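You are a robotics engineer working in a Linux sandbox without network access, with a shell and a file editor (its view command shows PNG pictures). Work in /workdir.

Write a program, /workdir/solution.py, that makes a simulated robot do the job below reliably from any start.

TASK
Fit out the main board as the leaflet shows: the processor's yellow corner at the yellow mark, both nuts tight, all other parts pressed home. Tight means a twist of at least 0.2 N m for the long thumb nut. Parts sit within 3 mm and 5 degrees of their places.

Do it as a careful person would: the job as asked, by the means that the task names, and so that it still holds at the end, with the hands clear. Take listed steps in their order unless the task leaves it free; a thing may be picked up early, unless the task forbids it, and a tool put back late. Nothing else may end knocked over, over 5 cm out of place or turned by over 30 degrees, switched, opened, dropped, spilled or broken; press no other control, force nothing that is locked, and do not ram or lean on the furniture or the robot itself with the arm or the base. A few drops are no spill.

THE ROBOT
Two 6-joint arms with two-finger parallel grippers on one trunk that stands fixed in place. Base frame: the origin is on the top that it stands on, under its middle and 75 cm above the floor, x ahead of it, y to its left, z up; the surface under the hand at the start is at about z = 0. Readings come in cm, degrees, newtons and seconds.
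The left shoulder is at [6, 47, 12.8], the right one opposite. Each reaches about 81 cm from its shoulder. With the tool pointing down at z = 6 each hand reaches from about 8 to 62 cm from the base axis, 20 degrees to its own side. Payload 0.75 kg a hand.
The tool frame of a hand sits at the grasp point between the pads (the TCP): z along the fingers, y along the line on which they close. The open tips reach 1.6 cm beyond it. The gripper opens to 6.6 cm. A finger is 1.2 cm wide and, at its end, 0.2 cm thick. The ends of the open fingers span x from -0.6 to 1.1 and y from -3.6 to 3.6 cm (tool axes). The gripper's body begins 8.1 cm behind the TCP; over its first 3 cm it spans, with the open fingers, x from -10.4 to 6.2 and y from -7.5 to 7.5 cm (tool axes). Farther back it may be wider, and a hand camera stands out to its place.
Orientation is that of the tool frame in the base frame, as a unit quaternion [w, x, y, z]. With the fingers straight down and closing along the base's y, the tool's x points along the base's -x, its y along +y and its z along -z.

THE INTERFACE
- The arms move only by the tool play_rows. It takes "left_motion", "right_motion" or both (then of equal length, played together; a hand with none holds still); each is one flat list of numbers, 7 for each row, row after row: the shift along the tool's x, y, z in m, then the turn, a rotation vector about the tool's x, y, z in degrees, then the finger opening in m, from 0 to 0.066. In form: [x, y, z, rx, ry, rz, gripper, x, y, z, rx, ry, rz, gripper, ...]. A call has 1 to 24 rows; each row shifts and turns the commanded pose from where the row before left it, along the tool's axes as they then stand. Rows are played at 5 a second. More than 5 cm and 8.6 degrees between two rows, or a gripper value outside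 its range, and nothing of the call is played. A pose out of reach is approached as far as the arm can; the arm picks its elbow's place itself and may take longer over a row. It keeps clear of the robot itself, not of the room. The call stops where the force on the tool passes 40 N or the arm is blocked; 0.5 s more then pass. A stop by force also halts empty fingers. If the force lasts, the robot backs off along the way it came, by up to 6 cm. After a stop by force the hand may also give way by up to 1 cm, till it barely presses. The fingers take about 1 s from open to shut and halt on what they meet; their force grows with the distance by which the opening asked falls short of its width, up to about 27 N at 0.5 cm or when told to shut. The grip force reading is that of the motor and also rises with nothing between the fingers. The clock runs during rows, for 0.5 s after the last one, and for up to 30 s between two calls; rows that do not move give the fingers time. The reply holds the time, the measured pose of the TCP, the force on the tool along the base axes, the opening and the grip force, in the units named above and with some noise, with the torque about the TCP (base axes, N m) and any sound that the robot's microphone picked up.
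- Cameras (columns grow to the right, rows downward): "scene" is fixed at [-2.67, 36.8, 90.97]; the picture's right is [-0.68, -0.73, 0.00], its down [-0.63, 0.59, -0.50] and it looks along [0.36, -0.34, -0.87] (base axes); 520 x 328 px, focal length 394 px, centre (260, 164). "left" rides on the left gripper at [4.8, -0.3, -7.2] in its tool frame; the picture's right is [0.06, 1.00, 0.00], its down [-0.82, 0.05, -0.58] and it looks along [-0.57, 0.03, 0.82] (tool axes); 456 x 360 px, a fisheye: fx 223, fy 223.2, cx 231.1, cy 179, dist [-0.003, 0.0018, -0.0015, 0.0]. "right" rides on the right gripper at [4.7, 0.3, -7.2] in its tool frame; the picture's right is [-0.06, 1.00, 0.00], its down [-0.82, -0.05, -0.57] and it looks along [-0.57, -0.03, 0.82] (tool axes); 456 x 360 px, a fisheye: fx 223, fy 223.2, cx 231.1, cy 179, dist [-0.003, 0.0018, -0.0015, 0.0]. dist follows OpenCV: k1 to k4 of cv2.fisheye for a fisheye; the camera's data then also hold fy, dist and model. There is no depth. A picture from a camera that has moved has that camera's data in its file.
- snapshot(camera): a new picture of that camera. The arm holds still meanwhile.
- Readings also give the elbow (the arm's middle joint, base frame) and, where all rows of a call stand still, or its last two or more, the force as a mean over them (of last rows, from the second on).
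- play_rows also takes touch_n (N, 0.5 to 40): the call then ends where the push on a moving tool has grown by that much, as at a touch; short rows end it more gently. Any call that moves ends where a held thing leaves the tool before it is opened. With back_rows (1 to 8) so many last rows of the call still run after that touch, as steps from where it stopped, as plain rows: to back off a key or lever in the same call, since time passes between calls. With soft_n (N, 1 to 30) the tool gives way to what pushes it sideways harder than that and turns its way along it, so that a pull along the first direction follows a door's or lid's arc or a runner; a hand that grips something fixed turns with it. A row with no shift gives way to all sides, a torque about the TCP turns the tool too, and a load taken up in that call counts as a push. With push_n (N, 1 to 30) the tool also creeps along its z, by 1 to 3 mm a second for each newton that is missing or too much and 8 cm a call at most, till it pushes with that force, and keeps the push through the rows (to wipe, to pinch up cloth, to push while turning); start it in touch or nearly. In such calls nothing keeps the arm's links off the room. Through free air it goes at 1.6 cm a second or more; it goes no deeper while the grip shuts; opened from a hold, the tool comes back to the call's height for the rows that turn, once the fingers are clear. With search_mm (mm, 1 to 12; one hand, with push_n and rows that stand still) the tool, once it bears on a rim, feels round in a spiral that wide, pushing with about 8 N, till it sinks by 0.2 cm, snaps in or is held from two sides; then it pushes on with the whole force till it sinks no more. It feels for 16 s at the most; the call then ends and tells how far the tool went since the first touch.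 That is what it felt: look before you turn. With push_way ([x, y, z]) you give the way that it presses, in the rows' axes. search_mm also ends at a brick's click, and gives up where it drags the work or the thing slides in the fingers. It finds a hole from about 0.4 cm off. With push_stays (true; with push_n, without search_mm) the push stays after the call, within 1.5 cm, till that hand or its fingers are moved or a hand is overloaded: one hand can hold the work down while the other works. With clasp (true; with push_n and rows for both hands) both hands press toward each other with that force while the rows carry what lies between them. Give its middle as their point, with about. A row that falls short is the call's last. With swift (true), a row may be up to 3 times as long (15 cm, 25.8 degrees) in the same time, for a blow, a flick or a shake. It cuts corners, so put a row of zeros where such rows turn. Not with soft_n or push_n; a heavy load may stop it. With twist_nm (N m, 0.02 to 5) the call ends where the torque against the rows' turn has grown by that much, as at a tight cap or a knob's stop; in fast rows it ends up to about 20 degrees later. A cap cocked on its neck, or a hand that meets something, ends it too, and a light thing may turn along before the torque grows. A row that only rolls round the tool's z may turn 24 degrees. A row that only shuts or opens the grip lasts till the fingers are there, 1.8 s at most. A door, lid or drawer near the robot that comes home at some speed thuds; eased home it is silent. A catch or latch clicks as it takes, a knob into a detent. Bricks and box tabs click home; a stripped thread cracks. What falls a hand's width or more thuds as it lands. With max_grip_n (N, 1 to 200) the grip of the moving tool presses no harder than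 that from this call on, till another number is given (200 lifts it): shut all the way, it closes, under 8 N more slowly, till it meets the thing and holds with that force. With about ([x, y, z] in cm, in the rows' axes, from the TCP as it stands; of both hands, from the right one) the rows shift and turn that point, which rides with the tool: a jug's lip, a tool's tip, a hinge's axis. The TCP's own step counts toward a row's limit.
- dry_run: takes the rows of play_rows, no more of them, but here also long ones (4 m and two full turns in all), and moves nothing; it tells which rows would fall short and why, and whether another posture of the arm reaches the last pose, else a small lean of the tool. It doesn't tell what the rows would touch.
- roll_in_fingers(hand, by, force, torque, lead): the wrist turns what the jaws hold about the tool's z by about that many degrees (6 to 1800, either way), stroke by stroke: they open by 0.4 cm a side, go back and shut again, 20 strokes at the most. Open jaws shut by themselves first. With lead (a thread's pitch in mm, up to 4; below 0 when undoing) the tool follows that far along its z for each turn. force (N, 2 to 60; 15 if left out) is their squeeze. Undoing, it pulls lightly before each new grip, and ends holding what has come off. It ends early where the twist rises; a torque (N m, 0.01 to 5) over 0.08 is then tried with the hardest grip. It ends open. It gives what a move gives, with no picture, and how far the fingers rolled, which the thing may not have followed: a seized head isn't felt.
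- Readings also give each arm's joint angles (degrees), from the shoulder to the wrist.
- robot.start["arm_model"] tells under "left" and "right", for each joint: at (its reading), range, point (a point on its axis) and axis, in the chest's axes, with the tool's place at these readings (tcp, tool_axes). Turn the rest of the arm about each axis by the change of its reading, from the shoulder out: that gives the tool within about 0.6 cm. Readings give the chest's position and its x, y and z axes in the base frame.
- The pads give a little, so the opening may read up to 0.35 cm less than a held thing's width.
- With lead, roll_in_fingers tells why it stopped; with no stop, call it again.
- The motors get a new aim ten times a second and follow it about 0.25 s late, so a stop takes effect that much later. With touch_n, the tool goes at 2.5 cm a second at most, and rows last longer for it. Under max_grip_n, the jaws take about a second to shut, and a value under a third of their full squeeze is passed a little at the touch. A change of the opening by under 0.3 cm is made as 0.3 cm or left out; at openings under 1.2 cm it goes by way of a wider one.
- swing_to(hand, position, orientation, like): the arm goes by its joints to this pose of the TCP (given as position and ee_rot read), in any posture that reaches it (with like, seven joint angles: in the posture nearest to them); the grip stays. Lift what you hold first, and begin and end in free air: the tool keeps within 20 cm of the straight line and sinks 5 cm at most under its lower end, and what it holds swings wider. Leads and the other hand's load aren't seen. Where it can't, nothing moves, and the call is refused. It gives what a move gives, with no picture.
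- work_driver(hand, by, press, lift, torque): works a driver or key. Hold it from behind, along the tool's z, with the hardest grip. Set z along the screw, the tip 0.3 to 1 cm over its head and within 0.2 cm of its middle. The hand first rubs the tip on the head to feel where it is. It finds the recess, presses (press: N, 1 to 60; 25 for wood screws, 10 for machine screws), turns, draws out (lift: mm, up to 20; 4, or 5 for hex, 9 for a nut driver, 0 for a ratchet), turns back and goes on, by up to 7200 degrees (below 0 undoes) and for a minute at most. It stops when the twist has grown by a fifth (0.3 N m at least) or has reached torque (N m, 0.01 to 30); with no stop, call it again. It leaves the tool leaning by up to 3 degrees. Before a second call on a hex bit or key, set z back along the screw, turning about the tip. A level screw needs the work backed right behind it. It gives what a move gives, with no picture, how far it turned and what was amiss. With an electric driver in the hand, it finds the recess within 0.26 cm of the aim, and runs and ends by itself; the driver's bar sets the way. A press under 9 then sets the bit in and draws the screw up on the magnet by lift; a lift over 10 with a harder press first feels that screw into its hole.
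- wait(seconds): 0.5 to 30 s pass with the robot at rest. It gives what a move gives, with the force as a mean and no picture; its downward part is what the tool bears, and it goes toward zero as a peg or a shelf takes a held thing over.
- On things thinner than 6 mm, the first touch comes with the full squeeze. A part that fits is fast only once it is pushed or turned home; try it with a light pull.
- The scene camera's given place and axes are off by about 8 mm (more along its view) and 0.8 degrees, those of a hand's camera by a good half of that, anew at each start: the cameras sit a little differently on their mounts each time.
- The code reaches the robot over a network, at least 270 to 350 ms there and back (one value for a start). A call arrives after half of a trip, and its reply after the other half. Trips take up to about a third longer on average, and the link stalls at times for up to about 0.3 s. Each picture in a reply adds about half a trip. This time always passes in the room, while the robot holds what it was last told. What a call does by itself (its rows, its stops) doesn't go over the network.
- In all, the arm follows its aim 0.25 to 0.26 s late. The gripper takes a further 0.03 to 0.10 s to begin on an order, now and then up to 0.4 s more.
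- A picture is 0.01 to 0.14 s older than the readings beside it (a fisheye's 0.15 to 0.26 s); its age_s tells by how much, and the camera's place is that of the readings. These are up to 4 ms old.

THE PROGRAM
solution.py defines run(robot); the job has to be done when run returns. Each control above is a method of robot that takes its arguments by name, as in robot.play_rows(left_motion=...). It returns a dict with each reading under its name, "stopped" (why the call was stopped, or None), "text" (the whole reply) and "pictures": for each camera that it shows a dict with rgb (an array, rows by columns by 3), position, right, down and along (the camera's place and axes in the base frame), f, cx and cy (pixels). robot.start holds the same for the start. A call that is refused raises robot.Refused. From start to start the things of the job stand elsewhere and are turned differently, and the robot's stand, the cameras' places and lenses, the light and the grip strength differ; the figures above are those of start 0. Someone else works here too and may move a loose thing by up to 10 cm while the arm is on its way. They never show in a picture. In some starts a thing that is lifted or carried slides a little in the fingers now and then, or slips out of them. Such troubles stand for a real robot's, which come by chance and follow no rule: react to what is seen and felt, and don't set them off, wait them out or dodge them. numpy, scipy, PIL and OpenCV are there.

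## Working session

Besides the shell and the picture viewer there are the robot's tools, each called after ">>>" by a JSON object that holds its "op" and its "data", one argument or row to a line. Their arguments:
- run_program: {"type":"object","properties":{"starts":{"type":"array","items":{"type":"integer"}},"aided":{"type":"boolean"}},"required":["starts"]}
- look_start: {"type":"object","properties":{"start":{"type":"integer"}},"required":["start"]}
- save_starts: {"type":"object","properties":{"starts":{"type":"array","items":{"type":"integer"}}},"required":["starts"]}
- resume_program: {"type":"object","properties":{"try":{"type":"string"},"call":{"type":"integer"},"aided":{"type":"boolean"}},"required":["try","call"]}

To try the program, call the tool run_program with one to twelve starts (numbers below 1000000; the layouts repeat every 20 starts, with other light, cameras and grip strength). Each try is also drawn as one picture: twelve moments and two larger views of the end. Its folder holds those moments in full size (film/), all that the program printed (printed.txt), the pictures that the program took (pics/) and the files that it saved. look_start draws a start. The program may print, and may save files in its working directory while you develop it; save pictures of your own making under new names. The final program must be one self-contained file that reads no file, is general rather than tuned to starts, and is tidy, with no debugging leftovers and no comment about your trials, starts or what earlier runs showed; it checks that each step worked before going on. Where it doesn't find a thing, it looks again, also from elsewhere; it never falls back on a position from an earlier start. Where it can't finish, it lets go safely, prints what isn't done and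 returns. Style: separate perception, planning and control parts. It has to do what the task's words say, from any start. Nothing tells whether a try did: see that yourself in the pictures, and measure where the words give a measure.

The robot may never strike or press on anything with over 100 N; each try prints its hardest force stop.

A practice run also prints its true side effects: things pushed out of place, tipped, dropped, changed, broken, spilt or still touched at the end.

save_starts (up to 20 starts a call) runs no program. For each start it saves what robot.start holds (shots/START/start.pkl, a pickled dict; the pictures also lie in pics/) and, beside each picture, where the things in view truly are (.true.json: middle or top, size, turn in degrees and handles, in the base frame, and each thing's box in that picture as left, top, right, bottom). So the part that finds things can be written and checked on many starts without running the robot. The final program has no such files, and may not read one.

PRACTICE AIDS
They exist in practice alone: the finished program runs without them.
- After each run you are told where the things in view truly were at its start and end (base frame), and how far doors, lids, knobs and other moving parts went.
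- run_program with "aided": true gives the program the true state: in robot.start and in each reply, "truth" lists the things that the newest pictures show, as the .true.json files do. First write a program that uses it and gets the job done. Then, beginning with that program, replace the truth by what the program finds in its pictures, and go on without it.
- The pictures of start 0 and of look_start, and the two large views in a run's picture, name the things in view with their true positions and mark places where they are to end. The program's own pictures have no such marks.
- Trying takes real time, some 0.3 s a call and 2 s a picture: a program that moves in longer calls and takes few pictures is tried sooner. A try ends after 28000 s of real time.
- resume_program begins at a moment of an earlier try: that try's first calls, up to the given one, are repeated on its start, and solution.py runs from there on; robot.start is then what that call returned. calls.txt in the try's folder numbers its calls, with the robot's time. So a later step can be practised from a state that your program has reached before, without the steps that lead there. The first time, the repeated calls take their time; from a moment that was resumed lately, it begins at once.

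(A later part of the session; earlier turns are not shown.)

```bash
cd /workdir/src; cat p_arm.py q_worker.py
```

```text
# ======================================================================================
# Control: one arm
# ======================================================================================


class Trouble(Exception):
    """A step did not work out."""


class Arm:
    """Drives one arm through postures, allowing for the joints' sag and for the slack that their friction leaves."""

    LEVER = np.array([50, 50, 35, 20, 20, 5])
    STIFFNESS = np.array([300, 300, 260, 100, 90, 10])
    SAG = np.radians([0, 0.158, 0.135, 0.7, 0.5, 0])

    def __init__(self, robot, side, chain):
        self.robot, self.side, self.chain = robot, side, chain
        self.snapped = False
        self.read(robot.start)
        self.aim, self.bias, self.extra, self.way = self.q.copy(), np.zeros(6), np.zeros(6), np.zeros(6)
        self.opening = WIDEST

    def read(self, reply):
        self.reply = reply
        self.q = self.chain.inverse(read_pose(reply, self.side))
        self.width = reply[self.side + "_width"]
        for sound in re.findall("snap|pop", reply["text"].partition("heard")[2]):
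            self.snapped = sound == "snap"

    def slack(self, q):
        return np.radians([0.1, 0.13 + 0.1 * self.chain.load(q)[1], 0.38, 0.12, 0.14, 0.15])

    def neutral(self, q):
        """The aim that holds a posture with no joint about to slip."""
        return q + self.bias - self.SAG * self.chain.load(q)

    def rows(self, aims, still):
        rows, last = [], self.chain.forward(self.aim)
        for M in self.chain.forward(aims):
            step, last = inv(last) @ M, M
            rows.append(np.round([*step[:3, 3] / 100, *np.degrees(rotvec(step)), self.opening / 100], 8))
        return rows + [[0, 0, 0, 0, 0, 0, self.opening / 100]] * still

    def play(self, aims, still=1, **options):
        """Plays one row for each aim; tells whether all of them ran."""
        aims = np.clip(np.reshape(aims, (-1, 6)), self.chain.low + 0.005, self.chain.high - 0.005)
        rows = self.rows(aims, still)
        for first in range(0, len(rows), 24):
            motion = [float(value) for row in rows[first:first + 24] for value in row]
            self.read(self.robot.play_rows(**{self.side + "_motion": motion}, **options))
            if self.reply["stopped"]:
                self.aim = self.q.copy()
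                return False
            if "out of reach" in self.reply["text"]:
                self.relax()
                return False
        self.aim = aims[-1] if len(aims) else self.aim
        return True

    def follow(self, path, pace=3.5, free=True):
        """Moves through the postures of a path, at no more than pace cm a row; in free air it learns from how far it fell short."""
        start, slack = self.q.copy(), self.slack(path[-1])
        joint, way, leads = start, np.zeros(6), []
        postures = between_postures([start] + list(path), 0.004)
        for q in postures:
            moved = np.abs(q - joint) * self.LEVER > 0.03
            way, joint = np.where(moved, np.sign(q - joint), way), np.where(moved, q, joint)
            self.extra = self.extra * ((way == self.way) | (way == 0))
            leads.append(np.where(way * (q - joint) > 0, 0, joint - q) + way * (slack + self.extra))
        aims, last, chosen = between_postures([self.aim, *(self.neutral(postures) + leads)], 0.006), self.chain.forward(self.aim), []
        for k, M in enumerate(self.chain.forward(aims)[:-1]):
            if np.linalg.norm(M[:3, 3] - last[:3, 3]) > pace or angle(inv(last) @ M) > min(6.5, 3 * pace + 1):
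                chosen, last = chosen + [k], M
        if not self.play(aims[chosen + [-1]]):
            return False
        short, far = np.clip(path[-1] - self.q, -0.02, 0.02) * (way != 0) * free, np.abs(path[-1] - start) > 0.03
        self.bias += 0.3 * short * far
        self.extra = np.clip(self.extra + np.where(far, 0.4, 0.6) * way * short, -0.6 * slack, 0.012)
        self.way = np.where(way != 0, way, self.way)
        return True

    def relax(self):
        """Commands the present pose outright: the arm stops bearing on anything, and its aim is known again."""
        self.aim = self.neutral(self.q)
        M = self.chain.forward(self.aim)
        x, y, z, w = Rotation.from_matrix(M[:3, :3]).as_quat().tolist()
        self.read(self.robot.swing_to(hand=self.side, position=M[:3, 3].tolist(), orientation=[w, x, y, z],
                                      like=self.reply[self.side + "_joint angles"]))

    def grip(self, opening):
        self.opening = opening
        self.play([], 2)

    def give(self, force):
        """How far the joints' aims must lead for the fingertips to push straight down with a force."""
        heights = (self.chain.forward(self.q + 1e-4 * np.eye(7, 6)) @ [*TIP, 1])[:, 2]
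        return force * (heights[6] - heights[:6]) / 1e-2 / self.STIFFNESS

    def bear(self, goal, force):
        """Heads for a posture, pushes straight down there and eases off again."""
        lead, rest = self.give(force), self.neutral(goal)
        loaded = rest + lead + 0.5 * np.sign(lead) * self.slack(goal)
        self.play([*np.linspace(self.aim, rest, 3)[1:], *np.linspace(rest, loaded, 5)[1:], loaded, loaded, loaded, rest])

    def twist(self, postures, torque):
        """Gives the fingers time, then goes through postures; tells whether the twist rose to the torque on the way."""
        aims = self.neutral(postures)
        return not self.play([aims[0]] * 3 + list(aims[1:]), twist_nm=torque) and "torque grew" in self.reply["text"]

    def torque(self):
        """The twist that the hand puts on what it holds, about the tool's z."""
        return -self.chain.forward(self.q)[:3, 2] @ self.reply[self.side + "_ft_torque"]
# ======================================================================================
# Control: looking and moving
# ======================================================================================

SURVEY = {"left": [(0, 4), (0, 2), (13, 4), (13, 18), (12, 31), (-2, 32), (-2, 19), (-18, 31), (-19, 17), (-19, 3)],
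          "right": [(0, -5), (0, -4), (13, -12), (12, -29), (1, -32), (0, -19), (-13, -25), (-19, -7)]}


class Body:
    """Both arms with their cameras. One arm works at a time, while the other waits at its own side."""

    def __init__(self, robot):
        start = robot.start
        chains = {side: Chain(start["arm_model"][side], np.array(start["chest position"])) for side in SIDES}
        self.robot, self.eyes, self.scene = robot, Eyes(start, chains), Scene()
        self.arms = {side: Arm(robot, side, chains[side]) for side in SIDES}
        self.rests = {side: chains[side].inverse(pose(turn(Z, -s * 30) @ DOWN, (30, s * 33, 24))) for side, s in zip(SIDES, (1, -1))}
        self.rng = np.random.default_rng(0)
        self.hold = None

    def tool(self, side):
        return self.eyes.tool(side, self.arms[side].q)

    def picture(self, side):
        return self.robot.snapshot(camera=side)["pictures"][side]

    def look(self, side):
        if self.hold:
            self.hold.part.pose = self.hold.carried(self.tool(self.hold.side))
        return self.eyes.develop(side, self.picture(side), self.arms[side].width, self.scene.bodies() + [self.hand(other(side))])

    def hand(self, side):
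        return Solid(HAND_BODY + finger_pieces(self.arms[side].width), 100), self.tool(side)

    def holds(self, side):
        return self.hold is not None and self.hold.side == side

    def room(self):
        return Room(self.scene, self.hold and self.hold.part)

    def swing(self, side, goal):
        arm, load = self.arms[side], None
        if self.holds(side):
            load = self.hold.carried(np.eye(4))
            load = apply(load, looks_of(self.hold.part.kind).outline + self.hold.part.kind.middle())
        if not arm.follow(route(self.eyes, self.room(), side, arm.q, goal, max(arm.opening, arm.width), load)):
            raise Trouble("the arm was stopped on its way")

    def park(self, side):
        if np.abs(self.arms[side].q - self.rests[side]).max() > 0.1:
            self.swing(side, self.rests[side])

    def travel(self, side, goal):
        """Takes one arm to a posture, after the other has made way."""
        self.park(other(side))
        self.swing(side, goal)

    def glide(self, side, M, pace=1.5):
        """Moves the tool straight to a pose."""
        now = self.tool(side)
        count = 1 + int(max(np.linalg.norm(M[:3, 3] - now[:3, 3]) / 0.7, angle(inv(now) @ M) / 4))
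        path = self.eyes.posture(side, np.array([blend(now, M, s) for s in np.linspace(0, 1, count + 1)[1:]]))
        if not np.isfinite(path).all():
            raise Trouble("the place is out of reach")
        if not self.arms[side].follow(path, pace):
            raise Trouble("the hand was stopped")
        if np.linalg.norm(self.tool(side)[:3, 3] - M[:3, 3]) > 1.5:
            self.arms[side].relax()
            raise Trouble("the hand was held up")

    def trim(self, side, grip, goal, joints=(3, 4)):
        """Takes up the last error of a frame, in which the tool has the pose grip, with the wrist and perhaps the elbow.

        The wrist alone corrects only sideways; the shoulder's friction makes it too coarse for such steps."""
        arm, joints = self.arms[side], list(joints)
        weights = np.array([1, 1, 2 in joints, 2, 2, 2])
        errors = weights * [difference(goal, M @ inv(grip)) for M in self.eyes.tool(side, arm.q + 1e-3 * np.eye(7, 6)[joints + [6]])]
        step = np.linalg.lstsq((errors[-1] - errors[:-1]).T / 1e-3, errors[-1], rcond=None)[0]
        if not arm.follow([arm.q + step @ np.eye(6)[joints]], 0.3):
            raise Trouble("the hand was stopped")

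    def steer(self, side, postures, point, places):
        """The postures with the wrist turned so that a point of the tool is over the given places."""
        def ground(q):
            return (self.eyes.tool(side, q) @ [*point, 1])[..., :2]

        slopes = (ground(postures[0] + 1e-3 * np.eye(6)[3:5]) - ground(postures[0])) / 1e-3
        return postures + (places - ground(postures)) @ np.linalg.solve(slopes, np.eye(6)[3:5])

    def approach(self, side, M, stops, way=Z):
        """Moves in on a pose by steps that end so far before it, each taking up the error that the last one left."""
        for k, distance in enumerate(stops):
            left = (self.tool(side)[:3, 3] - M[:3, 3]) @ way
            if left > distance + 0.08:
                self.glide(side, shift(distance * way) @ M, 1.0 if k == 0 else 0.4)

    def rise(self, side, height):
        """Lifts the tool straight up, as far as the arm reaches."""
        M, chain = self.tool(side), self.arms[side].chain
        while height > 1 and chain.margin(self.eyes.posture(side, shift(height * Z) @ M)) < -0.5:
            height -= 0.5
        self.glide(side, shift(height * Z) @ M, 0.8)

    def find_kit(self):
        for side in SIDES:
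            self.eyes.see_fingers(side, self.robot.start["pictures"][side], self.arms[side].width)
            self.arms[side].relax()
        self.arms["right"].follow([self.rests["right"]])
        arm = self.arms["left"]
        for x, y in ((34, 8), (30, 18), (30, -2), (38, 0), (26, 8)):
            arm.follow([arm.chain.inverse(pose(turn(Y, 15) @ DOWN, (x, y, 19)))])
            picture = self.picture("left")
            if self.eyes.find_stand("left", picture, arm.width):
                self.eyes.develop("left", picture, arm.width, [])
                return
        raise Trouble("the board is not to be seen")

    def survey(self):
        """Views of the whole work place. Each picture is developed anew once all of them have taught the calibration."""
        room, taken = self.room(), []
        for side in SIDES:
            ways = []
            for x, y in SURVEY[side]:
                target, arm = np.array([x, y, 2.0]), self.arms[side]
                goal = viewpoint(self.eyes, room, side, arm.q, target, 21, ways[-2:], self.rng, 1.6, 9)
                if goal is not None:
                    self.travel(side, goal)
                    picture = self.picture(side)
                    view = self.eyes.develop(side, picture, arm.width, self.scene.bodies())
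                    ways.append(unit(view.pose[:3, 3] - target))
                    taken.append((side, picture, arm.width, self.scene.bodies(), not view.located))
        return [self.eyes.develop(*shot) for shot in taken]

    def close_views(self, place, count, distance):
        """Views of a place from different sides, taken by the nearer hand as far as it can."""
        views, room = [], self.room()
        sides = SIDES if apply(inv(self.eyes.calibration.base()), place)[1] > 0 else SIDES[::-1]
        for _ in range(count):
            ways = [unit(view.pose[:3, 3] - place) for view in views]
            for side in sides:
                goal = viewpoint(self.eyes, room, side, self.arms[side].q, place, distance, ways, self.rng)
                if goal is not None:
                    self.arms[side].opening = WIDEST
                    self.travel(side, goal)
                    views.append(self.look(side))
                    break
        return views

    def locate(self, part):
        """Makes sure of where a part is: looks round its last known place, and failing that everywhere."""
        views = list(part.views)
        for attempt in range(4):
            if part.sure or (part.pose is not None and attempt > 1):
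                return
            if part.place is None or (attempt == 2 and part.pose is None):
                views = self.survey()
            else:
                views += self.close_views(part.place, 2, 19 if part.pose is None else 13)
            if part.pose is not None:
                part.lose()
            find_parts(self.scene, [part], views, self.rng)
        if part.pose is None:
            raise Trouble("the part is not to be found")
```

```bash
cd /workdir/src; cat r_skills.py s_fitting.py t_job.py
```

```text
# ======================================================================================
# Control: handling the parts
# ======================================================================================

HOVER = 3.0


def has_strayed(tool, planned):
    return np.linalg.norm(apply(tool, TIP) - apply(planned, TIP)) > 0.35 or angle(inv(tool) @ planned) > 8


class Hands(Body):
    """Takes parts up, sets them down and hands them over."""

    def close_on(self, side, part, grasp):
        arm, tool, opening = self.arms[side], self.tool(side), self.arms[side].opening
        arm.grip(0.0)
        if not -0.45 < arm.width - grasp.widths[0] < 0.25:
            if arm.width < 0.2:
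                part.ghosts.append(part.middle())
            arm.grip(opening)
            raise Trouble("the fingers did not meet the part as they should")
        return Hold(side, part, grasp, tool)

    def still_holds(self):
        hold = self.hold
        return self.arms[hold.side].width > max(hold.grasp.widths[0] - 0.6, 0.25)

    def see_held(self):
        hold = self.hold
        if not self.still_holds():
            raise Trouble("the part has left the fingers")
        view = self.look(hold.side)
        return hold.update(self.scene, view, self.tool(hold.side))

    def see_resting(self, side, part):
        """Checks with a new picture that a part is where it is thought to be."""
        view = self.look(side)
        if not confirm(self.scene, part, view):
            part.lose()
            part.views = [view]
            raise Trouble("the part is not where it should be")

    def pick(self, part, move):
        side, grasp = move.side, move.grasp
        part.pose = move.site
        target = part.pose @ grasp.poses[0]
        self.arms[side].opening = Room(self.scene, part).opening_for(target, grasp, 1.8)
        self.travel(side, self.eyes.posture(side, shift(HOVER * Z) @ target))
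        self.see_resting(side, part)
        if has_strayed(part.pose @ grasp.poses[0], target):
            return
        part.doubt()
        self.approach(side, part.pose @ grasp.poses[0], (1.3, 0.45, 0, 0))
        self.hold, part.fast = self.close_on(side, part, grasp), False
        self.rise(side, HOVER)
        self.see_held()

    def release(self):
        hold, tool = self.hold, self.tool(self.hold.side)
        opening = self.room().opening_for(shift(0.2 * Z) @ tool, hold.grasp, LEEWAY)
        self.hold, hold.part.pose = None, hold.carried(tool)
        hold.part.doubt()
        self.arms[hold.side].grip(opening)

    def hover_over(self, site, height):
        """Carries the held part over a site; tells whether it still sits in the fingers as was reckoned."""
        hold, target = self.hold, self.hold.tool_for(site)
        self.travel(hold.side, self.eyes.posture(hold.side, shift(height * Z) @ target))
        self.see_held()
        return not has_strayed(hold.tool_for(site), target)

    def lowest_lift(self, site):
        """How near to a site the fingers let the held part be lowered."""
        lifts = np.arange(0, 1.0, 0.05)
        tools = np.array([shift(lift * Z) @ self.hold.tool_for(site) for lift in lifts[:-1]])
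        return lifts[np.argmax(np.r_[self.room().hand_gap(tools, self.hold.grasp.widths[0], -1), 0] >= 0)]

    def stage(self, site):
        hold = self.hold
        if self.hover_over(site, 2.2):
            self.approach(hold.side, hold.tool_for(site), self.lowest_lift(site) + np.array([0.8, 0.25, -0.1]))
            self.release()
            self.rise(hold.side, HOVER)
            self.see_resting(hold.side, hold.part)

    def hand_over(self, move):
        hold, taker, grasp = self.hold, move.side, move.grasp
        part, giver = hold.part, hold.side
        self.travel(giver, self.eyes.posture(giver, hold.tool_for(move.site)))
        self.see_held()
        target = part.pose @ grasp.poses[0]
        back = -target[:3, 2]
        self.arms[taker].opening = min(grasp.widths[0] + 1.2, WIDEST)
        self.swing(taker, self.eyes.posture(taker, shift(7 * back) @ target))
        self.approach(taker, target, (3.5,), back)
        view = self.look(taker)
        fit = fit_pose([view], part.kind.solid, part.pose, surroundings(self.scene, part) + [self.hand(giver)], spread(0.15, 1.5))
        part.pose = fit.pose if fit.support > 0.4 else part.pose
        self.approach(taker, part.pose @ grasp.poses[0], (1.5, 0.5, 0), back)
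        try:
            self.hold = self.close_on(taker, part, grasp)
            self.arms[giver].grip(hold.grasp.openings()[0])
        finally:
            empty = other(self.hold.side)
            self.glide(empty, self.tool(empty) @ shift(-6 * Z))
        self.see_held()

    def recover(self):
        """Brings the hands into free air and settles what they hold."""
        hold = self.hold
        if hold and not self.still_holds():
            hold.part.pose = hold.carried(self.tool(hold.side))
            hold.part.lose()
            self.hold = None
        for side, arm in self.arms.items():
            if not self.holds(side) and arm.opening < arm.width - 0.3:
                arm.grip(min(arm.width + LEEWAY, WIDEST))
            if self.room().hand_gap(self.tool(side)[None], arm.width, 2)[0] < 1 or self.holds(side):
                self.rise(side, 2.0)
        if self.hold:
            self.see_held()
# ======================================================================================
# Control: putting the parts in
# ======================================================================================

NUT_OPENING, SEATED, TIGHT = 3.3, 0.2, 0.32

# Tries at a socket: the turn in degrees, the spiral's radius and the force. A round part's turn is not known so well.
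TRIES = [(0, 0.22, 3), (0, 0.34, 5)]
ROUND_TRIES = [(yaw, 0.22, 4) for yaw in (0, 6, -6, 12, -12)]


class Fitter(Hands):
    """Lays, presses and screws parts into their seats."""

    def offset(self, site):
        """Where the held part's foot is, counted from its seat."""
        return self.hold.carried(self.tool(self.hold.side))[:3, 3] - site[:3, 3]

    def line_up(self, site, height):
        """Lowers the held part till its foot is centred at a height over its seat."""
        hold = self.hold
        self.approach(hold.side, hold.tool_for(site), (height + 0.5, height))
        for _ in range(3):
            if np.linalg.norm(self.offset(site)[:2]) > 0.05:
                self.trim(hold.side, hold.grasp.poses[0], site)

    def lay_in(self, site):
        """Lowers a loose-fitting part between its guides, as far as the fingers can go."""
        hold, lowest = self.hold, self.lowest_lift(site)
        self.line_up(site, max(hold.part.kind.entry, lowest) + 0.2)
        self.approach(hold.side, hold.tool_for(site), (lowest,))

    def wriggle(self, site, radius, force):
        """Lets the held part bear lightly on its socket's rim, while the wrist leads its foot round in a spiral."""
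        hold = self.hold
        arm, share = self.arms[hold.side], np.linspace(0, 1, 73)[1:]
        heights = np.interp(share, (0, 0.1), (self.offset(site)[2], min(hold.part.kind.entry - 0.05, self.offset(site)[2])))
        radii = np.interp(share, (0.15, 0.25, 0.88, 1), (0, 0.05, radius, 0))
        places = site[:2, 3] + radii[:, None] * np.c_[np.cos(28 * share), np.sin(28 * share)]
        postures = self.eyes.posture(hold.side, np.array([shift(height * Z) for height in heights]) @ hold.tool_for(site))
        postures = self.steer(hold.side, postures, inv(hold.grasp.poses[0])[:3, 3], places)
        if not arm.follow(postures + np.outer(np.interp(share, (0.1, 0.25), (0, force)), arm.give(1)), 0.1, free=False):
            raise Trouble("the hand was stopped")

    def is_in(self, site, height):
        """Looks whether the held part stands upright in its socket, with its foot below a height over its seat."""
        self.see_held()
        offset = self.offset(site)
        return offset[2] < height and np.linalg.norm(offset[:2]) < 0.3 and self.hold.part.pose[2, 2] > 0.98

    def press(self, side, target, forces):
        """Pushes the tool down toward a pose, harder step by step till something snaps, and takes up its sideways drift."""
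        arm, drift = self.arms[side], np.zeros(3)
        for force in forces:
            if not arm.snapped:
                arm.bear(self.eyes.posture(side, shift(-drift) @ target), force)
                drift += np.clip(apply(self.tool(side), TIP) - apply(target, TIP), -0.3, 0.3) * [1, 1, 0]

    def feel_in(self, site):
        """Feels the held part into its socket and pushes it on; tells whether it may be let go."""
        hold = self.hold
        kind, arm = hold.part.kind, self.arms[hold.side]
        arm.snapped = False
        for attempt, (yaw, radius, force) in enumerate(ROUND_TRIES if kind is BEEPER else TRIES):
            turned, target = site @ pose(turn(Z, yaw)), hold.tool_for(site)
            if attempt:
                self.rise(hold.side, 1.2)
                self.see_held()
                if has_strayed(hold.tool_for(site), target):
                    return False
            self.line_up(turned, kind.entry + 0.3)
            self.wriggle(turned, radius, force)
            if self.offset(site)[2] < kind.entry - 0.1:
                self.press(hold.side, hold.tool_for(turned), kind.forces)
            if arm.snapped or ((hold.part.misses or not kind.snaps()) and kind is not BEEPER and self.is_in(site, kind.entry - 0.3)):
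                return True
        return False

    def put_in(self, site):
        hold = self.hold
        side, part = hold.side, hold.part
        part.hints["seat"] = site
        if not self.hover_over(site, part.kind.entry + 1.5):
            return
        if part.kind is PROCESSOR:
            self.lay_in(site)
        elif not self.feel_in(site):
            hold.miss()
            raise Trouble("the part did not go into its socket")
        if part.kind is NUT:
            self.screw_on(side, part, site)
        else:
            self.release()
        self.withdraw(side, part, site)

    def withdraw(self, side, part, site):
        """Takes the hand off a part at its seat and checks on the part; one that has snapped in and not popped out again is home."""
        self.rise(side, HOVER)
        if self.arms[side].snapped and part.kind.snaps():
            part.pose, part.fast, part.sure = site, True, True
        else:
            self.see_resting(side, part)

    def fasten(self, part, move):
        """Screws or presses home a part that stands loose in its socket."""
        side, arm, target = move.side, self.arms[move.side], move.site @ move.grasp.poses[0]
        arm.opening, arm.snapped = NUT_OPENING if part.kind is NUT else move.grasp.widths[0], False
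        self.travel(side, self.eyes.posture(side, shift(HOVER * Z) @ target))
        self.see_resting(side, part)
        part.doubt()
        if part.kind is NUT:
            self.approach(side, target, (2.0, 1.0, 0.3))
            self.screw_on(side, part, move.site)
        else:
            height = part.pose[2, 3] - move.site[2, 3]
            self.approach(side, target, (height + 0.7, height + 0.15))
            self.trim(side, shift(-TIP), target @ shift(TIP))
            self.press(side, target, part.kind.forces + (part.kind.forces[-1] + 5,))
        self.withdraw(side, part, move.site)

    def straddle(self, side, site):
        """Sets the open fingers round the nut's head, with their tips just above the heat sink."""
        for _ in range(6):
            tips = self.tool(side) @ shift(TIP)
            goal = pose(between(tips[:3, 2], -Z) @ tips[:3, :3], site[:3, 3] + NUT_GRIP * Z)
            error = difference(tips, goal)
            if np.linalg.norm(error[:2]) > 0.5:
                self.rise(side, 2.0)
                self.approach(side, goal @ shift(-TIP), (1.6, 0.6))
            elif abs(error[2]) > 0.5 or np.linalg.norm(error[3:]) > 0.035:
                self.glide(side, goal @ shift(-TIP), 0.4)
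            elif abs(error[2]) > 0.2:
                self.trim(side, shift(-TIP), goal, (2, 3, 4))
            else:
                return

    def orbit(self, side, site, end):
        """Postures that turn the last joint to an angle, while the middle of the fingertips stays over the site."""
        q = self.arms[side].q
        return self.steer(side, np.linspace(q, np.r_[q[:5], end], 2 + int(abs(end - q[5]) / 0.14)), TIP, site[:2, 3])

    def tighten(self, side, site):
        """Turns the gripped nut on in small steps, since a stop on torque springs back; tells whether it bears the full twist."""
        arm = self.arms[side]
        for _ in range(16):
            if arm.q[5] > arm.chain.high[5] - 0.15 or not arm.play([arm.neutral(self.orbit(side, site, arm.q[5] + 0.1)[-1])], 3):
                break
            if arm.torque() > TIGHT:
                return True
        return False

    def screw_on(self, side, part, site):
        """Turns a nut, which the hand holds or straddles, stroke by stroke till it is tight."""
        arm = self.arms[side]
        part.pose = site
        part.doubt()
        for _ in range(12):
            if not self.hold:
                self.straddle(side, site)
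            arm.twist(self.orbit(side, site, arm.chain.low[5] + 0.15), SEATED)
            if not self.hold:
                self.straddle(side, site)
            self.hold, arm.opening = None, 0.0
            part.fast = arm.twist(self.orbit(side, site, arm.chain.high[5] - 0.15), SEATED) and self.tighten(side, site)
            if arm.width < 1.9 or part.fast:
                break
            arm.opening = NUT_OPENING
            arm.play([arm.neutral(arm.q)], 2)
        arm.grip(NUT_OPENING)
# ======================================================================================
# The job
# ======================================================================================


def is_near(part, seat, aside, above):
    """Whether a part stands the right way round and no farther than that from its seat."""
    offset = part.middle() - apply(seat, part.kind.middle())
    return np.linalg.norm(offset[:2]) < aside and offset[2] < above and \
        any(angle(inv(seat @ S) @ part.pose) < 12 for S in part.kind.symmetries())


def is_home(part, seat):
    if part.kind in (PROCESSOR, SINK):
        return is_near(part, seat, 0.2, 0.2)
    return part.fast and is_near(part, seat, 0.45, 0.4)


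class Job(Fitter):
    """Works through the leaflet."""

    SETBACKS = 12

    def explore(self):
        self.find_kit()
        views = self.survey()
        self.scene.map_ground(views, self.eyes.calibration.base())
        find_parts(self.scene, self.scene.parts, views, self.rng)

    def bring_home(self, part, seat, setbacks):
        planner, pressed = None, False
        for _ in range(16):
            hold = self.hold
            if not hold:
                self.locate(part)
                if is_home(part, seat):
                    return
                square_up(self.scene, part)
            planner = planner or Planner(self.eyes, self.scene, part, seat, lambda n: self.rng.uniform(0, 0.4 * setbacks, n))
            if hold:
                move = planner.onward(hold.side, hold.grasp, hold.misses)
            elif is_near(part, seat, 0.3, part.kind.entry) and (part.kind is NUT or (part.kind.forces and not pressed)):
                move, pressed = planner.fasten(), True
            else:
                move = planner.pick(part.pose)
            if move is None:
                raise Trouble("there is no way to its seat")
            if move.action == "pick":
                self.pick(part, move)
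            elif move.action == "stage":
                self.stage(move.site)
            elif move.action == "hand over":
                self.hand_over(move)
            elif move.action == "seat":
                self.put_in(move.site)
                pressed = False
            else:
                self.fasten(part, move)
        raise Trouble("the part does not get nearer to its seat")

    def install(self, name, kind, seat):
        """Does one step, trying again after a setback; tells whether it is done."""
        part = min((p for p in self.scene.parts if p.kind is kind and p.step is None), key=lambda p: (p.pose is None, not p.sure))
        for setbacks in range(self.SETBACKS):
            try:
                if setbacks:
                    self.recover()
                self.bring_home(part, seat, setbacks)
                part.pose, part.step = seat, name
                return True
            except Trouble as trouble:
                print(f"{name}: {trouble}")
        return False
```

```bash
cd /workdir/src; cat g_finding.py h_tracking.py
```

```text
# ======================================================================================
# Perception: finding the parts
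# ======================================================================================

SQUARE_TURNS = Rotation.create_group("O").as_matrix()


def sphere_points(count):
    z = 1 - (2 * np.arange(count) + 1) / count
    a = np.arange(count) * np.pi * (3 - np.sqrt(5))
    return np.c_[np.sqrt(1 - z * z) * np.cos(a), np.sqrt(1 - z * z) * np.sin(a), z]


def facing(direction):
    """Two unit vectors across a direction."""
    right = unit(np.cross(direction, X if abs(direction[2]) > 0.9 else Z))
    return right, np.cross(direction, right)


def square(centre, axes, half, count):
    ticks = np.linspace(-half, half, count)
    return centre + ticks[:, None, None] * axes[0] + ticks[None, :, None] * axes[1]


class Looks:
    """How a kind of part looks from all sides: points of its skin about its middle, their colours, and the area."""

    WAYS = sphere_points(160)

    def __init__(self, kind):
        solid, middle = kind.solid, kind.middle()
        self.palette = np.unique([piece.colour for piece in solid.pieces], axis=0)
        self.radius = np.linalg.norm(solid.corners - middle, axis=1).max()
        points, colours, areas = [], [], []
        for way in self.WAYS:
            eye = middle + 30 * way
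            rays = unit(square(middle, facing(way), self.radius, 56).reshape(-1, 3) - eye)
            hits = cast([(solid, np.eye(4))], eye, rays)
            on = np.flatnonzero(hits.body == 0)
            areas.append(len(on) * (2 * self.radius / 55) ** 2)
            on = on[(np.arange(110) * 0.618034 % 1 * len(on)).astype(int)]
            points.append(eye + rays[on] * hits.depth[on, None] - middle)
            colours.append(np.abs(hits.colour[on, None] - self.palette).sum(2).argmin(1))
        self.points, self.colours, self.areas = np.array(points, np.float32), np.array(colours), np.array(areas)
        self.outline = np.vstack([solid.corners, solid.points[::max(1, len(solid.points) // 60)]]) - middle


looks_of = functools.cache(Looks)


def all_rests(kind):
    return (np.array(kind.rests)[:, None] @ kind.symmetries()).reshape(-1, 4, 4)[:, :3, :3]


def evidence(view, points, colours, bodies, slack):
    """For a grid of points: how much each colour explains the picture better than what is known to lie behind, from -1 to 1.

    Also tells which points are in sight, counting those up to slack behind a known body."""
    eye, pixels = view.pose[:3, 3], view.project(points)
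    tints, (n, m) = Tints(view.sample(pixels)), points.shape[:2]
    hits = cast(bodies, eye, unit(points - eye).reshape(-1, 3))
    behind = np.pad(hits.colour.reshape(n, m, 3).astype(np.float32), ((1, 1), (1, 1), (0, 0)), "edge")
    usual = [tints.unlike(behind[i:i + n, j:j + m]) for i, j in ((1, 1), (0, 0), (0, 2), (2, 0), (2, 2))]
    printed = np.where((behind[1:-1, 1:-1] == LAMINATE).all(-1), tints.unlike(WHITE, 0.45), 99)
    usual = np.minimum(np.min(usual + [printed], axis=0), 10)
    seen = view.shows(pixels) & (hits.depth.reshape(n, m) > np.linalg.norm(points - eye, axis=-1) - slack)
    errors = [np.minimum(tints.unlike(colour, 0.28), tints.unlike(np.minimum(1.15 * np.array(colour) + 55, 250), 0.85) + 1.5)
              for colour in colours]
    return (usual - np.minimum(errors, 11)) / 10 * seen, seen


class Chart:
    """Where, seen from above, the telltale colours of some kinds stand out in a set of views."""

    STEP = 4

    def __init__(self, scene, views, kinds):
        x, y = (CORNER[k] + CELL * np.arange(CELLS[k]) for k in (0, 1))
        inner = np.s_[np.searchsorted(x, -31):np.searchsorted(x, 25):self.STEP, np.searchsorted(y, -45):np.searchsorted(y, 45):self.STEP]
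        ground = cv2.morphologyEx(scene.floor, cv2.MORPH_OPEN, np.ones((31, 31)))
        self.points = np.dstack([*np.meshgrid(x[inner[0]], y[inner[1]], indexing="ij"), ground[inner] + 0.9])
        bodies, total, weight = [(KIT, np.eye(4))] + scene.bodies() + GROUND, 0, 0.3
        for view in views:
            maps, seen = evidence(view, self.points, [kind.tell for kind in kinds], bodies, 0.5)
            offset = view.pose[:3, 3] - self.points
            near = 400 * offset[..., 2] ** 2 / np.linalg.norm(offset, axis=-1) ** 4 * seen
            total, weight = total + np.maximum(maps, -0.3) * near, weight + near
        clear = cv2.dilate(scene.clutter[inner], np.ones((7, 7))) < 0.5
        self.layers = dict(zip(kinds, (total / weight * clear).astype(np.float32)))

    def places(self, kind, bodies, count):
        """The likeliest places for a kind, leaving out what the bodies account for."""
        layer, radius = self.layers[kind].copy(), looks_of(kind).radius
        for solid, M in bodies:
            gap = solid.clearance(apply(inv(M), self.points.reshape(-1, 3))).reshape(layer.shape)
            layer[gap < 0.7] = 0
        size = np.sqrt(looks_of(kind).areas.mean()) / (self.STEP * CELL)
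        score = cv2.GaussianBlur(layer, (0, 0), 0.35 * size) - 0.6 * np.maximum(cv2.GaussianBlur(layer, (0, 0), size), 0)
        while count and score.max() > 0:
            place, count = self.points[np.unravel_index(score.argmax(), score.shape)], count - 1
            score[np.linalg.norm(self.points - place, axis=-1) < 0.6 + 0.7 * radius] = -1
            yield place


def best_views(views, place, count):
    """The nearest views of a place, from different sides as far as may be."""
    left = [view for view in views if view.shows(view.project(place + np.vstack([np.eye(3), -np.eye(3)]))).sum() > 3]
    chosen = []

    def worth(view):
        offset = view.pose[:3, 3] - place
        apart = min([np.linalg.norm(unit(offset) - unit(other.pose[:3, 3] - place)) for other in chosen] + [0.6])
        return (0.4 + apart) / np.linalg.norm(offset) ** 1.5

    while left and len(chosen) < count:
        chosen.append(left.pop(int(np.argmax([worth(view) for view in left]))))
    return chosen


class Patches:
    """The evidence for a kind's colours round one place in several views, for scoring many poses at once."""

    SIZE = 72

    def __init__(self, kind, place, views, bodies):
        self.looks, self.place, self.patches = looks_of(kind), place, []
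        self.half = 1.4 * self.looks.radius + 1.0
        for view in views:
            eye = view.pose[:3, 3]
            axes = facing(unit(place - eye))
            maps, seen = evidence(view, square(place, axes, self.half, self.SIZE), self.looks.palette, bodies, self.looks.radius)
            self.patches.append((eye, np.c_[axes[0], axes[1], unit(place - eye)], maps.astype(np.float32), seen))
        self.weights = unit([1 / np.linalg.norm(place - eye) for eye, *_ in self.patches]) ** 2

    def score(self, R, middles):
        """The area that the pictures bear out, for arrays of rotations and middles; and the area in sight."""
        looks, found, shown = self.looks, 0, 0
        for weight, (eye, axes, maps, seen) in zip(self.weights, self.patches):
            way = (np.einsum("ni,nij->nj", eye - middles, R) @ looks.WAYS.T).argmax(1)
            local = looks.points[way] @ (np.swapaxes(R, 1, 2) @ axes).astype(np.float32) + ((middles - eye) @ axes)[:, None]
            scale = np.linalg.norm(self.place - eye) * (self.SIZE - 1) / (2 * self.half) / local[..., 2]
            i, j = (np.clip(local[..., k] * scale + self.SIZE / 2, 0, self.SIZE - 1).astype(np.int32) for k in (0, 1))
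            found = found + weight * looks.areas[way] * maps[looks.colours[way], i, j].mean(1)
            shown = shown + weight * looks.areas[way] * seen[i, j].mean(1)
        return found, shown


def distinct(kind, R, order, count, degrees):
    """The first few of the ordered rotations that differ from each other, however the part is turned about."""
    chosen, free = [], np.ones(len(R), bool)
    while free[order].any() and len(chosen) < count:
        chosen.append(order[free[order].argmax()])
        for S in kind.symmetries():
            free &= np.einsum("nij,ij->n", R, R[chosen[-1]] @ S[:3, :3]) < 1 + 2 * np.cos(np.radians(degrees))
    return chosen


def rough_poses(kind, patches, heights, rng):
    """A few different poses near the patches' place that explain the colours best."""
    looks = patches.looks

    def judge(R, middles, settle):
        outline = looks.outline @ np.swapaxes(R, 1, 2) + middles[:, None]
        afloat = (outline[..., 2] - heights[cell_of(outline)]).min(1)
        middles[:, 2] -= afloat * settle
        afloat = afloat * (1 - settle)
        return patches.score(R, middles)[0] - looks.areas.mean() * np.maximum(0.15 * (afloat - 0.1), -0.5 * (afloat + 0.1)).clip(0)

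    count = 2400
    upright = np.vstack([SQUARE_TURNS[rng.integers(0, 24, count // 4)], rng.choice(all_rests(kind), 3 * count // 4)])
    R = about(2, rng.uniform(0, 2 * np.pi, count)) @ upright
    R[::2] = Rotation.from_rotvec(rng.normal(0, 0.3, (count // 2, 3))).as_matrix() @ R[::2]
    middles = patches.place + rng.normal(0, 0.12 * looks.radius + 0.1, (count, 3))
    scores = judge(R, middles, np.ones(count))
    for keep, size in ((24, 1.0), (24, 0.8), (16, 0.6), (16, 0.45), (10, 0.35), (10, 0.25), (6, 0.18), (6, 0.12)):
        chosen, tries = distinct(kind, R, np.argsort(-scores), keep, 25), 700 // keep
        R, middles = np.repeat(R[chosen], tries, 0), np.repeat(middles[chosen], tries, 0)
        change = rng.normal(0, size, (len(R), 6)) * (rng.random((len(R), 6)) < 0.6) * (np.arange(len(R)) % tries > 0)[:, None]
        R = Rotation.from_rotvec(0.2 * change[:, 3:]).as_matrix() @ R
        middles = middles + (0.1 * looks.radius + 0.1) * change[:, :3]
        scores = judge(R, middles, (np.arange(len(R)) % 2).astype(float))
    chosen = [k for k in distinct(kind, R, np.argsort(-scores), 6, 25) if scores[k] > 0.7 * scores.max() > 0]
    return [pose(R[k], middles[k] - R[k] @ kind.middle()) for k in chosen]


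@dataclass
class Sighting:
    """A pose that a part may have, and how well colours and edges bear it out, each up to 1."""
    kind: Kind
    pose: np.ndarray
    colour: float
    edges: float
    resting: bool = False

    def merit(self):
        return self.edges + 0.7 * min(self.colour, 0.6) + 0.3 * self.colour + 0.05 * self.resting

    def trust(self):
        """Like merit, but for telling the part from other things of its colour."""
        return self.edges + min(self.colour, 0.25)

    def sure(self):
        return self.trust() > 0.72 and self.colour > 0.1


def settled(kind, M, heights):
    """The nearest pose in which the part rests on the level ground under it, and the information that resting gives."""
    up, ups = M[2, :3], all_rests(kind)[:, 2]
    free = [Z]
    if kind.rolls():
        ups[:, :2] = np.linalg.norm(ups[:, :2], axis=1, keepdims=True) * unit(up[:2])
        free += [unit(M[:3, 2] * [1, 1, 0])] if abs(up[2]) < 0.9 else []
    R, middle = between(M[:3, :3] @ ups[(ups @ up).argmax()], Z) @ M[:3, :3], apply(M, kind.middle())
    outline = looks_of(kind).outline @ R.T + middle
    middle[2] += np.median(heights[cell_of(outline)]) - outline[:, 2].min()
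    information = spread([0.3, 0.3, 0.03], 0.7)
    information[3:, 3:] *= np.eye(3) - 0.995 * np.transpose(free) @ free
    return pose(R, middle - R @ kind.middle()), information


def refine(kind, M, views, bodies, patches=None, reaches=(5, 4, 3, 2, 2), information=None):
    """Fits a part's pose to its edges and judges the result."""
    fit = fit_pose(views, kind.solid, M, bodies, spread(0.3, 8) if information is None else information, reaches)
    middle = apply(fit.pose, kind.middle())
    found, shown = (patches or Patches(kind, middle, views, bodies)).score(fit.pose[None, :3, :3], middle[None])
    return Sighting(kind, fit.pose, found[0] / (shown[0] + 0.1 * looks_of(kind).areas.mean()), fit.support, information is not None)


def best_of(kind, poses, views, bodies, heights, patches=None):
    """The best sighting that some rough poses lead to, left free or made to rest."""
    found = [Sighting(kind, M, 0, 0) for M in poses]
    for keep, reaches in ((3, (5, 4, 3, 2, 2)), (1, (4, 3, 2, 2))):
        starts = [start for s in found for start in ((s.pose, None), settled(kind, s.pose, heights))]
        found = [refine(kind, M, views, bodies, patches, reaches, W) for M, W in starts]
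        for sighting in found:
            outline = apply(sighting.pose, looks_of(kind).outline + kind.middle())
            gaps = outline[:, 2] - heights[cell_of(outline)]
            sighting.edges *= 0.5 if np.quantile(gaps, 0.1) < -0.3 else 0.8 if gaps.min() > 0.6 else 1
        found = sorted(found, key=Sighting.merit)[-keep:]
    return found[0] if found else None


def sight(kind, place, views, bodies, heights, rng):
    """The best sighting of a kind of part near a place, or None."""
    views = best_views(views, place, 5)
    if not views:
        return None
    patches = Patches(kind, place, views, bodies)
    packed = [shift(p) @ pose(turn(Z, a)) for p in kind.packed if np.linalg.norm(p + kind.middle() - place) < 0.1
              for a in range(0, 360 // min(kind.turns, 4), 90 if kind is PROCESSOR else 180)]
    return best_of(kind, packed or rough_poses(kind, patches, heights, rng), views, bodies, heights, patches)


def overlaps(sighting, bodies):
    inner = 0.8 * (sighting.kind.solid.points - sighting.kind.middle()) + sighting.kind.middle()
    return any((solid.clearance(apply(inv(M) @ sighting.pose, inner)) < 0).mean() > 0.15 for solid, M in bodies)


def sightings(scene, part, chart, views, rng):
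    """Sightings of a part: at its hints, at the places made for it, and where the chart shows its colour."""
    kind, known = part.kind, scene.bodies()
    bodies, heights = [(KIT, np.eye(4))] + known + GROUND, cv2.erode(scene.heights(), np.ones((3, 3)))
    for M in part.hints.values():
        near = best_views(views, apply(M, kind.middle()), 5)
        yield best_of(kind, [M], near, bodies, heights) if near else None
    for place in itertools.chain([p + kind.middle() for p in kind.packed], chart.places(kind, known, 5)):
        yield sight(kind, place, views, bodies, heights, rng)


def find_parts(scene, parts, views, rng):
    """Places those of the parts that the views show; big ones first, as they hide others."""
    missing = sorted(parts, key=lambda part: -looks_of(part.kind).areas.mean())
    chart = Chart(scene, views, list({part.kind: None for part in missing}))
    for part in missing:
        best = None
        for found in filter(None, sightings(scene, part, chart, views, rng)):
            found.edges *= 0.75 ** sum(np.linalg.norm(ghost - apply(found.pose, part.kind.middle())) < 0.7 for ghost in part.ghosts)
            if not overlaps(found, scene.bodies()) and (best is None or found.trust() > best.trust()):
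                best = found
            if best and best.sure() and best.trust() > 0.88:
                break
        if best and best.trust() > 0.55 and best.colour > 0.05:
            part.pose, part.views, part.sure = best.pose, best_views(views, apply(best.pose, part.kind.middle()), 4), best.sure()
            part.place = part.middle()
# ======================================================================================
# Perception: keeping track of a part, on the table and in the hand
# ======================================================================================


def surroundings(scene, part):
    return [(KIT, np.eye(4))] + scene.bodies(part) + GROUND


ROLLS = np.arange(0, 90, 3)


def roll_misfits(view, M, bodies):
    """How badly the picture matches the beeper's square foot, for each of some turns about its round body's axis."""
    count, eye, foot = 64, view.pose[:3, 3], apply(M, 0.4 * Z)
    points = square(foot, facing(unit(foot - eye)), 1.3, count)
    pixels, rays = view.project(points), unit(points - eye).reshape(-1, 3)
    free = view.shows(pixels).ravel()
    seen, ramps = view.sample(pixels).reshape(-1, 3)[free], np.indices((count, count)).reshape(2, -1).T / count
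    behind = np.c_[np.ones(len(rays)), ramps, shaded(cast(bodies, eye, rays))[:, 0] / 200]
    misfits = np.zeros(len(ROLLS))
    for k, roll in enumerate(ROLLS if free.sum() > 400 else []):
        hits = cast([(BEEPER.solid, M @ pose(turn(Z, roll)))], eye, rays)
        own = (hits.body == 0)[:, None]
        layers = np.c_[own, hits.normal, ~own * behind].reshape(count, count, -1)
        layers = cv2.GaussianBlur(layers, (0, 0), np.linalg.norm(foot - eye) / view.lens.f[0] / 0.04)
        layers = np.dstack([layers, *np.gradient(layers[..., 0]), cv2.Laplacian(layers[..., 0].copy(), -1)]).reshape(len(rays), -1)[free]
        misfits[k] = np.log(np.mean((seen - layers @ np.linalg.lstsq(layers, seen, rcond=1e-5)[0]) ** 2) + 4)
    return misfits - misfits.min()


def confirm(scene, part, view):
    """Refines a resting part's pose with one more view; tells whether the view shows it where it was."""
    kind, bodies, heights = part.kind, surroundings(scene, part), cv2.erode(scene.heights(part), np.ones((3, 3)))
    alone = refine(kind, part.pose, [view], bodies, reaches=(6, 4, 3, 2), information=spread(0.1, 2.5))
    if alone.trust() < 0.55 or alone.colour < 0.05:
        return False
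    views = best_views(part.views, part.middle(), 3) + [view]
    found = best_of(kind, [alone.pose], views, bodies, heights)
    part.pose, part.views, part.sure = found.pose, views, found.sure()
    square_up(scene, part)
    return True


def square_up(scene, part):
    """Settles how a resting beeper is turned about its axis."""
    if part.kind is BEEPER and part.views:
        misfits = sum(roll_misfits(view, part.pose, surroundings(scene, part)) for view in part.views)
        part.pose = part.pose @ pose(turn(Z, (ROLLS[misfits.argmin()] + 45) % 90 - 45))


class Hold:
    """A part in a hand, and how well its pose between the fingers is known."""

    PADS = TIP - 0.5 * Z
    FRESH = np.linalg.inv(spread([0.07, 0.03, 0.07], [1.0, 2.5, 1.0]))
    SLIPPED = np.linalg.inv(spread([0.35, 0.04, 0.35], [1.5, 12, 1.5]))

    def __init__(self, side, part, planned, tool):
        """The pads square the part up as they close; what else the tool is off by stays."""
        off = difference(inv(part.pose @ planned.poses[0] @ shift(self.PADS)) @ tool @ shift(self.PADS), np.eye(4))
        kept = shift(self.PADS) @ nudge(np.eye(4), off * [1, 0, 1, 0, 1, 0]) @ shift(-self.PADS)
        self.side, self.part, self.misses = side, part, 0
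        self.grasp = Grasps(planned.poses @ kept, planned.widths, planned.costs)
        self.covariance, self.misfits = self.FRESH, 0.2 * (1 - np.cos(np.radians(4 * ROLLS)))

    def weigh_rolls(self, misfits):
        """Adds to what speaks against each turn of a beeper about its axis, and takes the best turn as the true one."""
        self.misfits = self.misfits + misfits * (misfits.max() > 0.25)
        best = self.misfits.argmin()
        self.misfits = np.roll(self.misfits, -best)
        self.grasp.poses = pose(turn(Z, 45 - (ROLLS[best] + 45) % 90)) @ self.grasp.poses

    def miss(self):
        """Notes that the part did not go into its socket."""
        self.misses, self.part.misses = self.misses + 1, self.part.misses + 1
        if self.part.kind is BEEPER:
            self.weigh_rolls(1.0 * (np.minimum(ROLLS, 90 - ROLLS) < 18))

    def carried(self, tool):
        return tool @ inv(self.grasp.poses[0])

    def tool_for(self, site):
        return site @ self.grasp.poses[0]

    def update(self, scene, view, tool):
        """Takes in a view from the holding hand; tells whether it shows the part."""
        kind, M, bodies = self.part.kind, self.carried(tool), surroundings(scene, self.part)
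        R, lever = tool[:3, :3], M[:3, 3] - apply(tool, self.PADS)
        spin = np.block([[R, np.cross(lever, R.T).T * -1], [np.zeros((3, 3)), R]])

        def best_fit(starts, covariance, reaches):
            information = np.linalg.inv(spin @ covariance @ spin.T)
            return max((fit_pose([view], kind.solid, nudge(M, spin @ start), bodies, information, reaches) for start in starts),
                       key=lambda fit: fit.support)

        prior = self.covariance + 0.3 * self.FRESH
        fit = best_fit([np.zeros(6)], prior, (5, 4, 3, 2, 2))
        if fit.support < 0.8:
            starts = [np.r_[x, 0, z, 0, a, 0] for x, z in ((0, 0), (0, 0.5), (0.4, 0.2), (-0.4, 0.2), (0, -0.4), (0, -0.9)) for a in (-0.25, 0, 0.25)]
            slipped = best_fit(starts, self.SLIPPED, (8, 6, 4, 3, 2, 2, 2))
            if slipped.support > max(fit.support + 0.12, 0.5):
                fit, prior = slipped, self.SLIPPED
        self.fit = fit
        if fit.support < 0.3:
            return False
        sight = np.r_[unit(self.PADS - CAMERA_PLACE), 0, 0, 0]
        unmodelled = np.linalg.inv(spread(0.015, 0.8)) + np.outer(sight, sight) * 0.1 ** 2
        H = spin.T @ fit.information @ spin
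        H, change = np.linalg.solve(np.eye(6) + H @ unmodelled, H), np.linalg.solve(spin, difference(fit.pose, M))
        self.covariance = np.linalg.inv(np.linalg.inv(prior) + H)
        self.change = self.covariance @ H @ change
        self.part.pose = nudge(M, spin @ self.covariance @ H @ change)
        self.grasp.poses = (inv(self.part.pose) @ tool)[None]
        if kind is BEEPER:
            self.weigh_rolls(roll_misfits(view, self.part.pose, bodies))
            self.part.pose = self.carried(tool)
        return True
```

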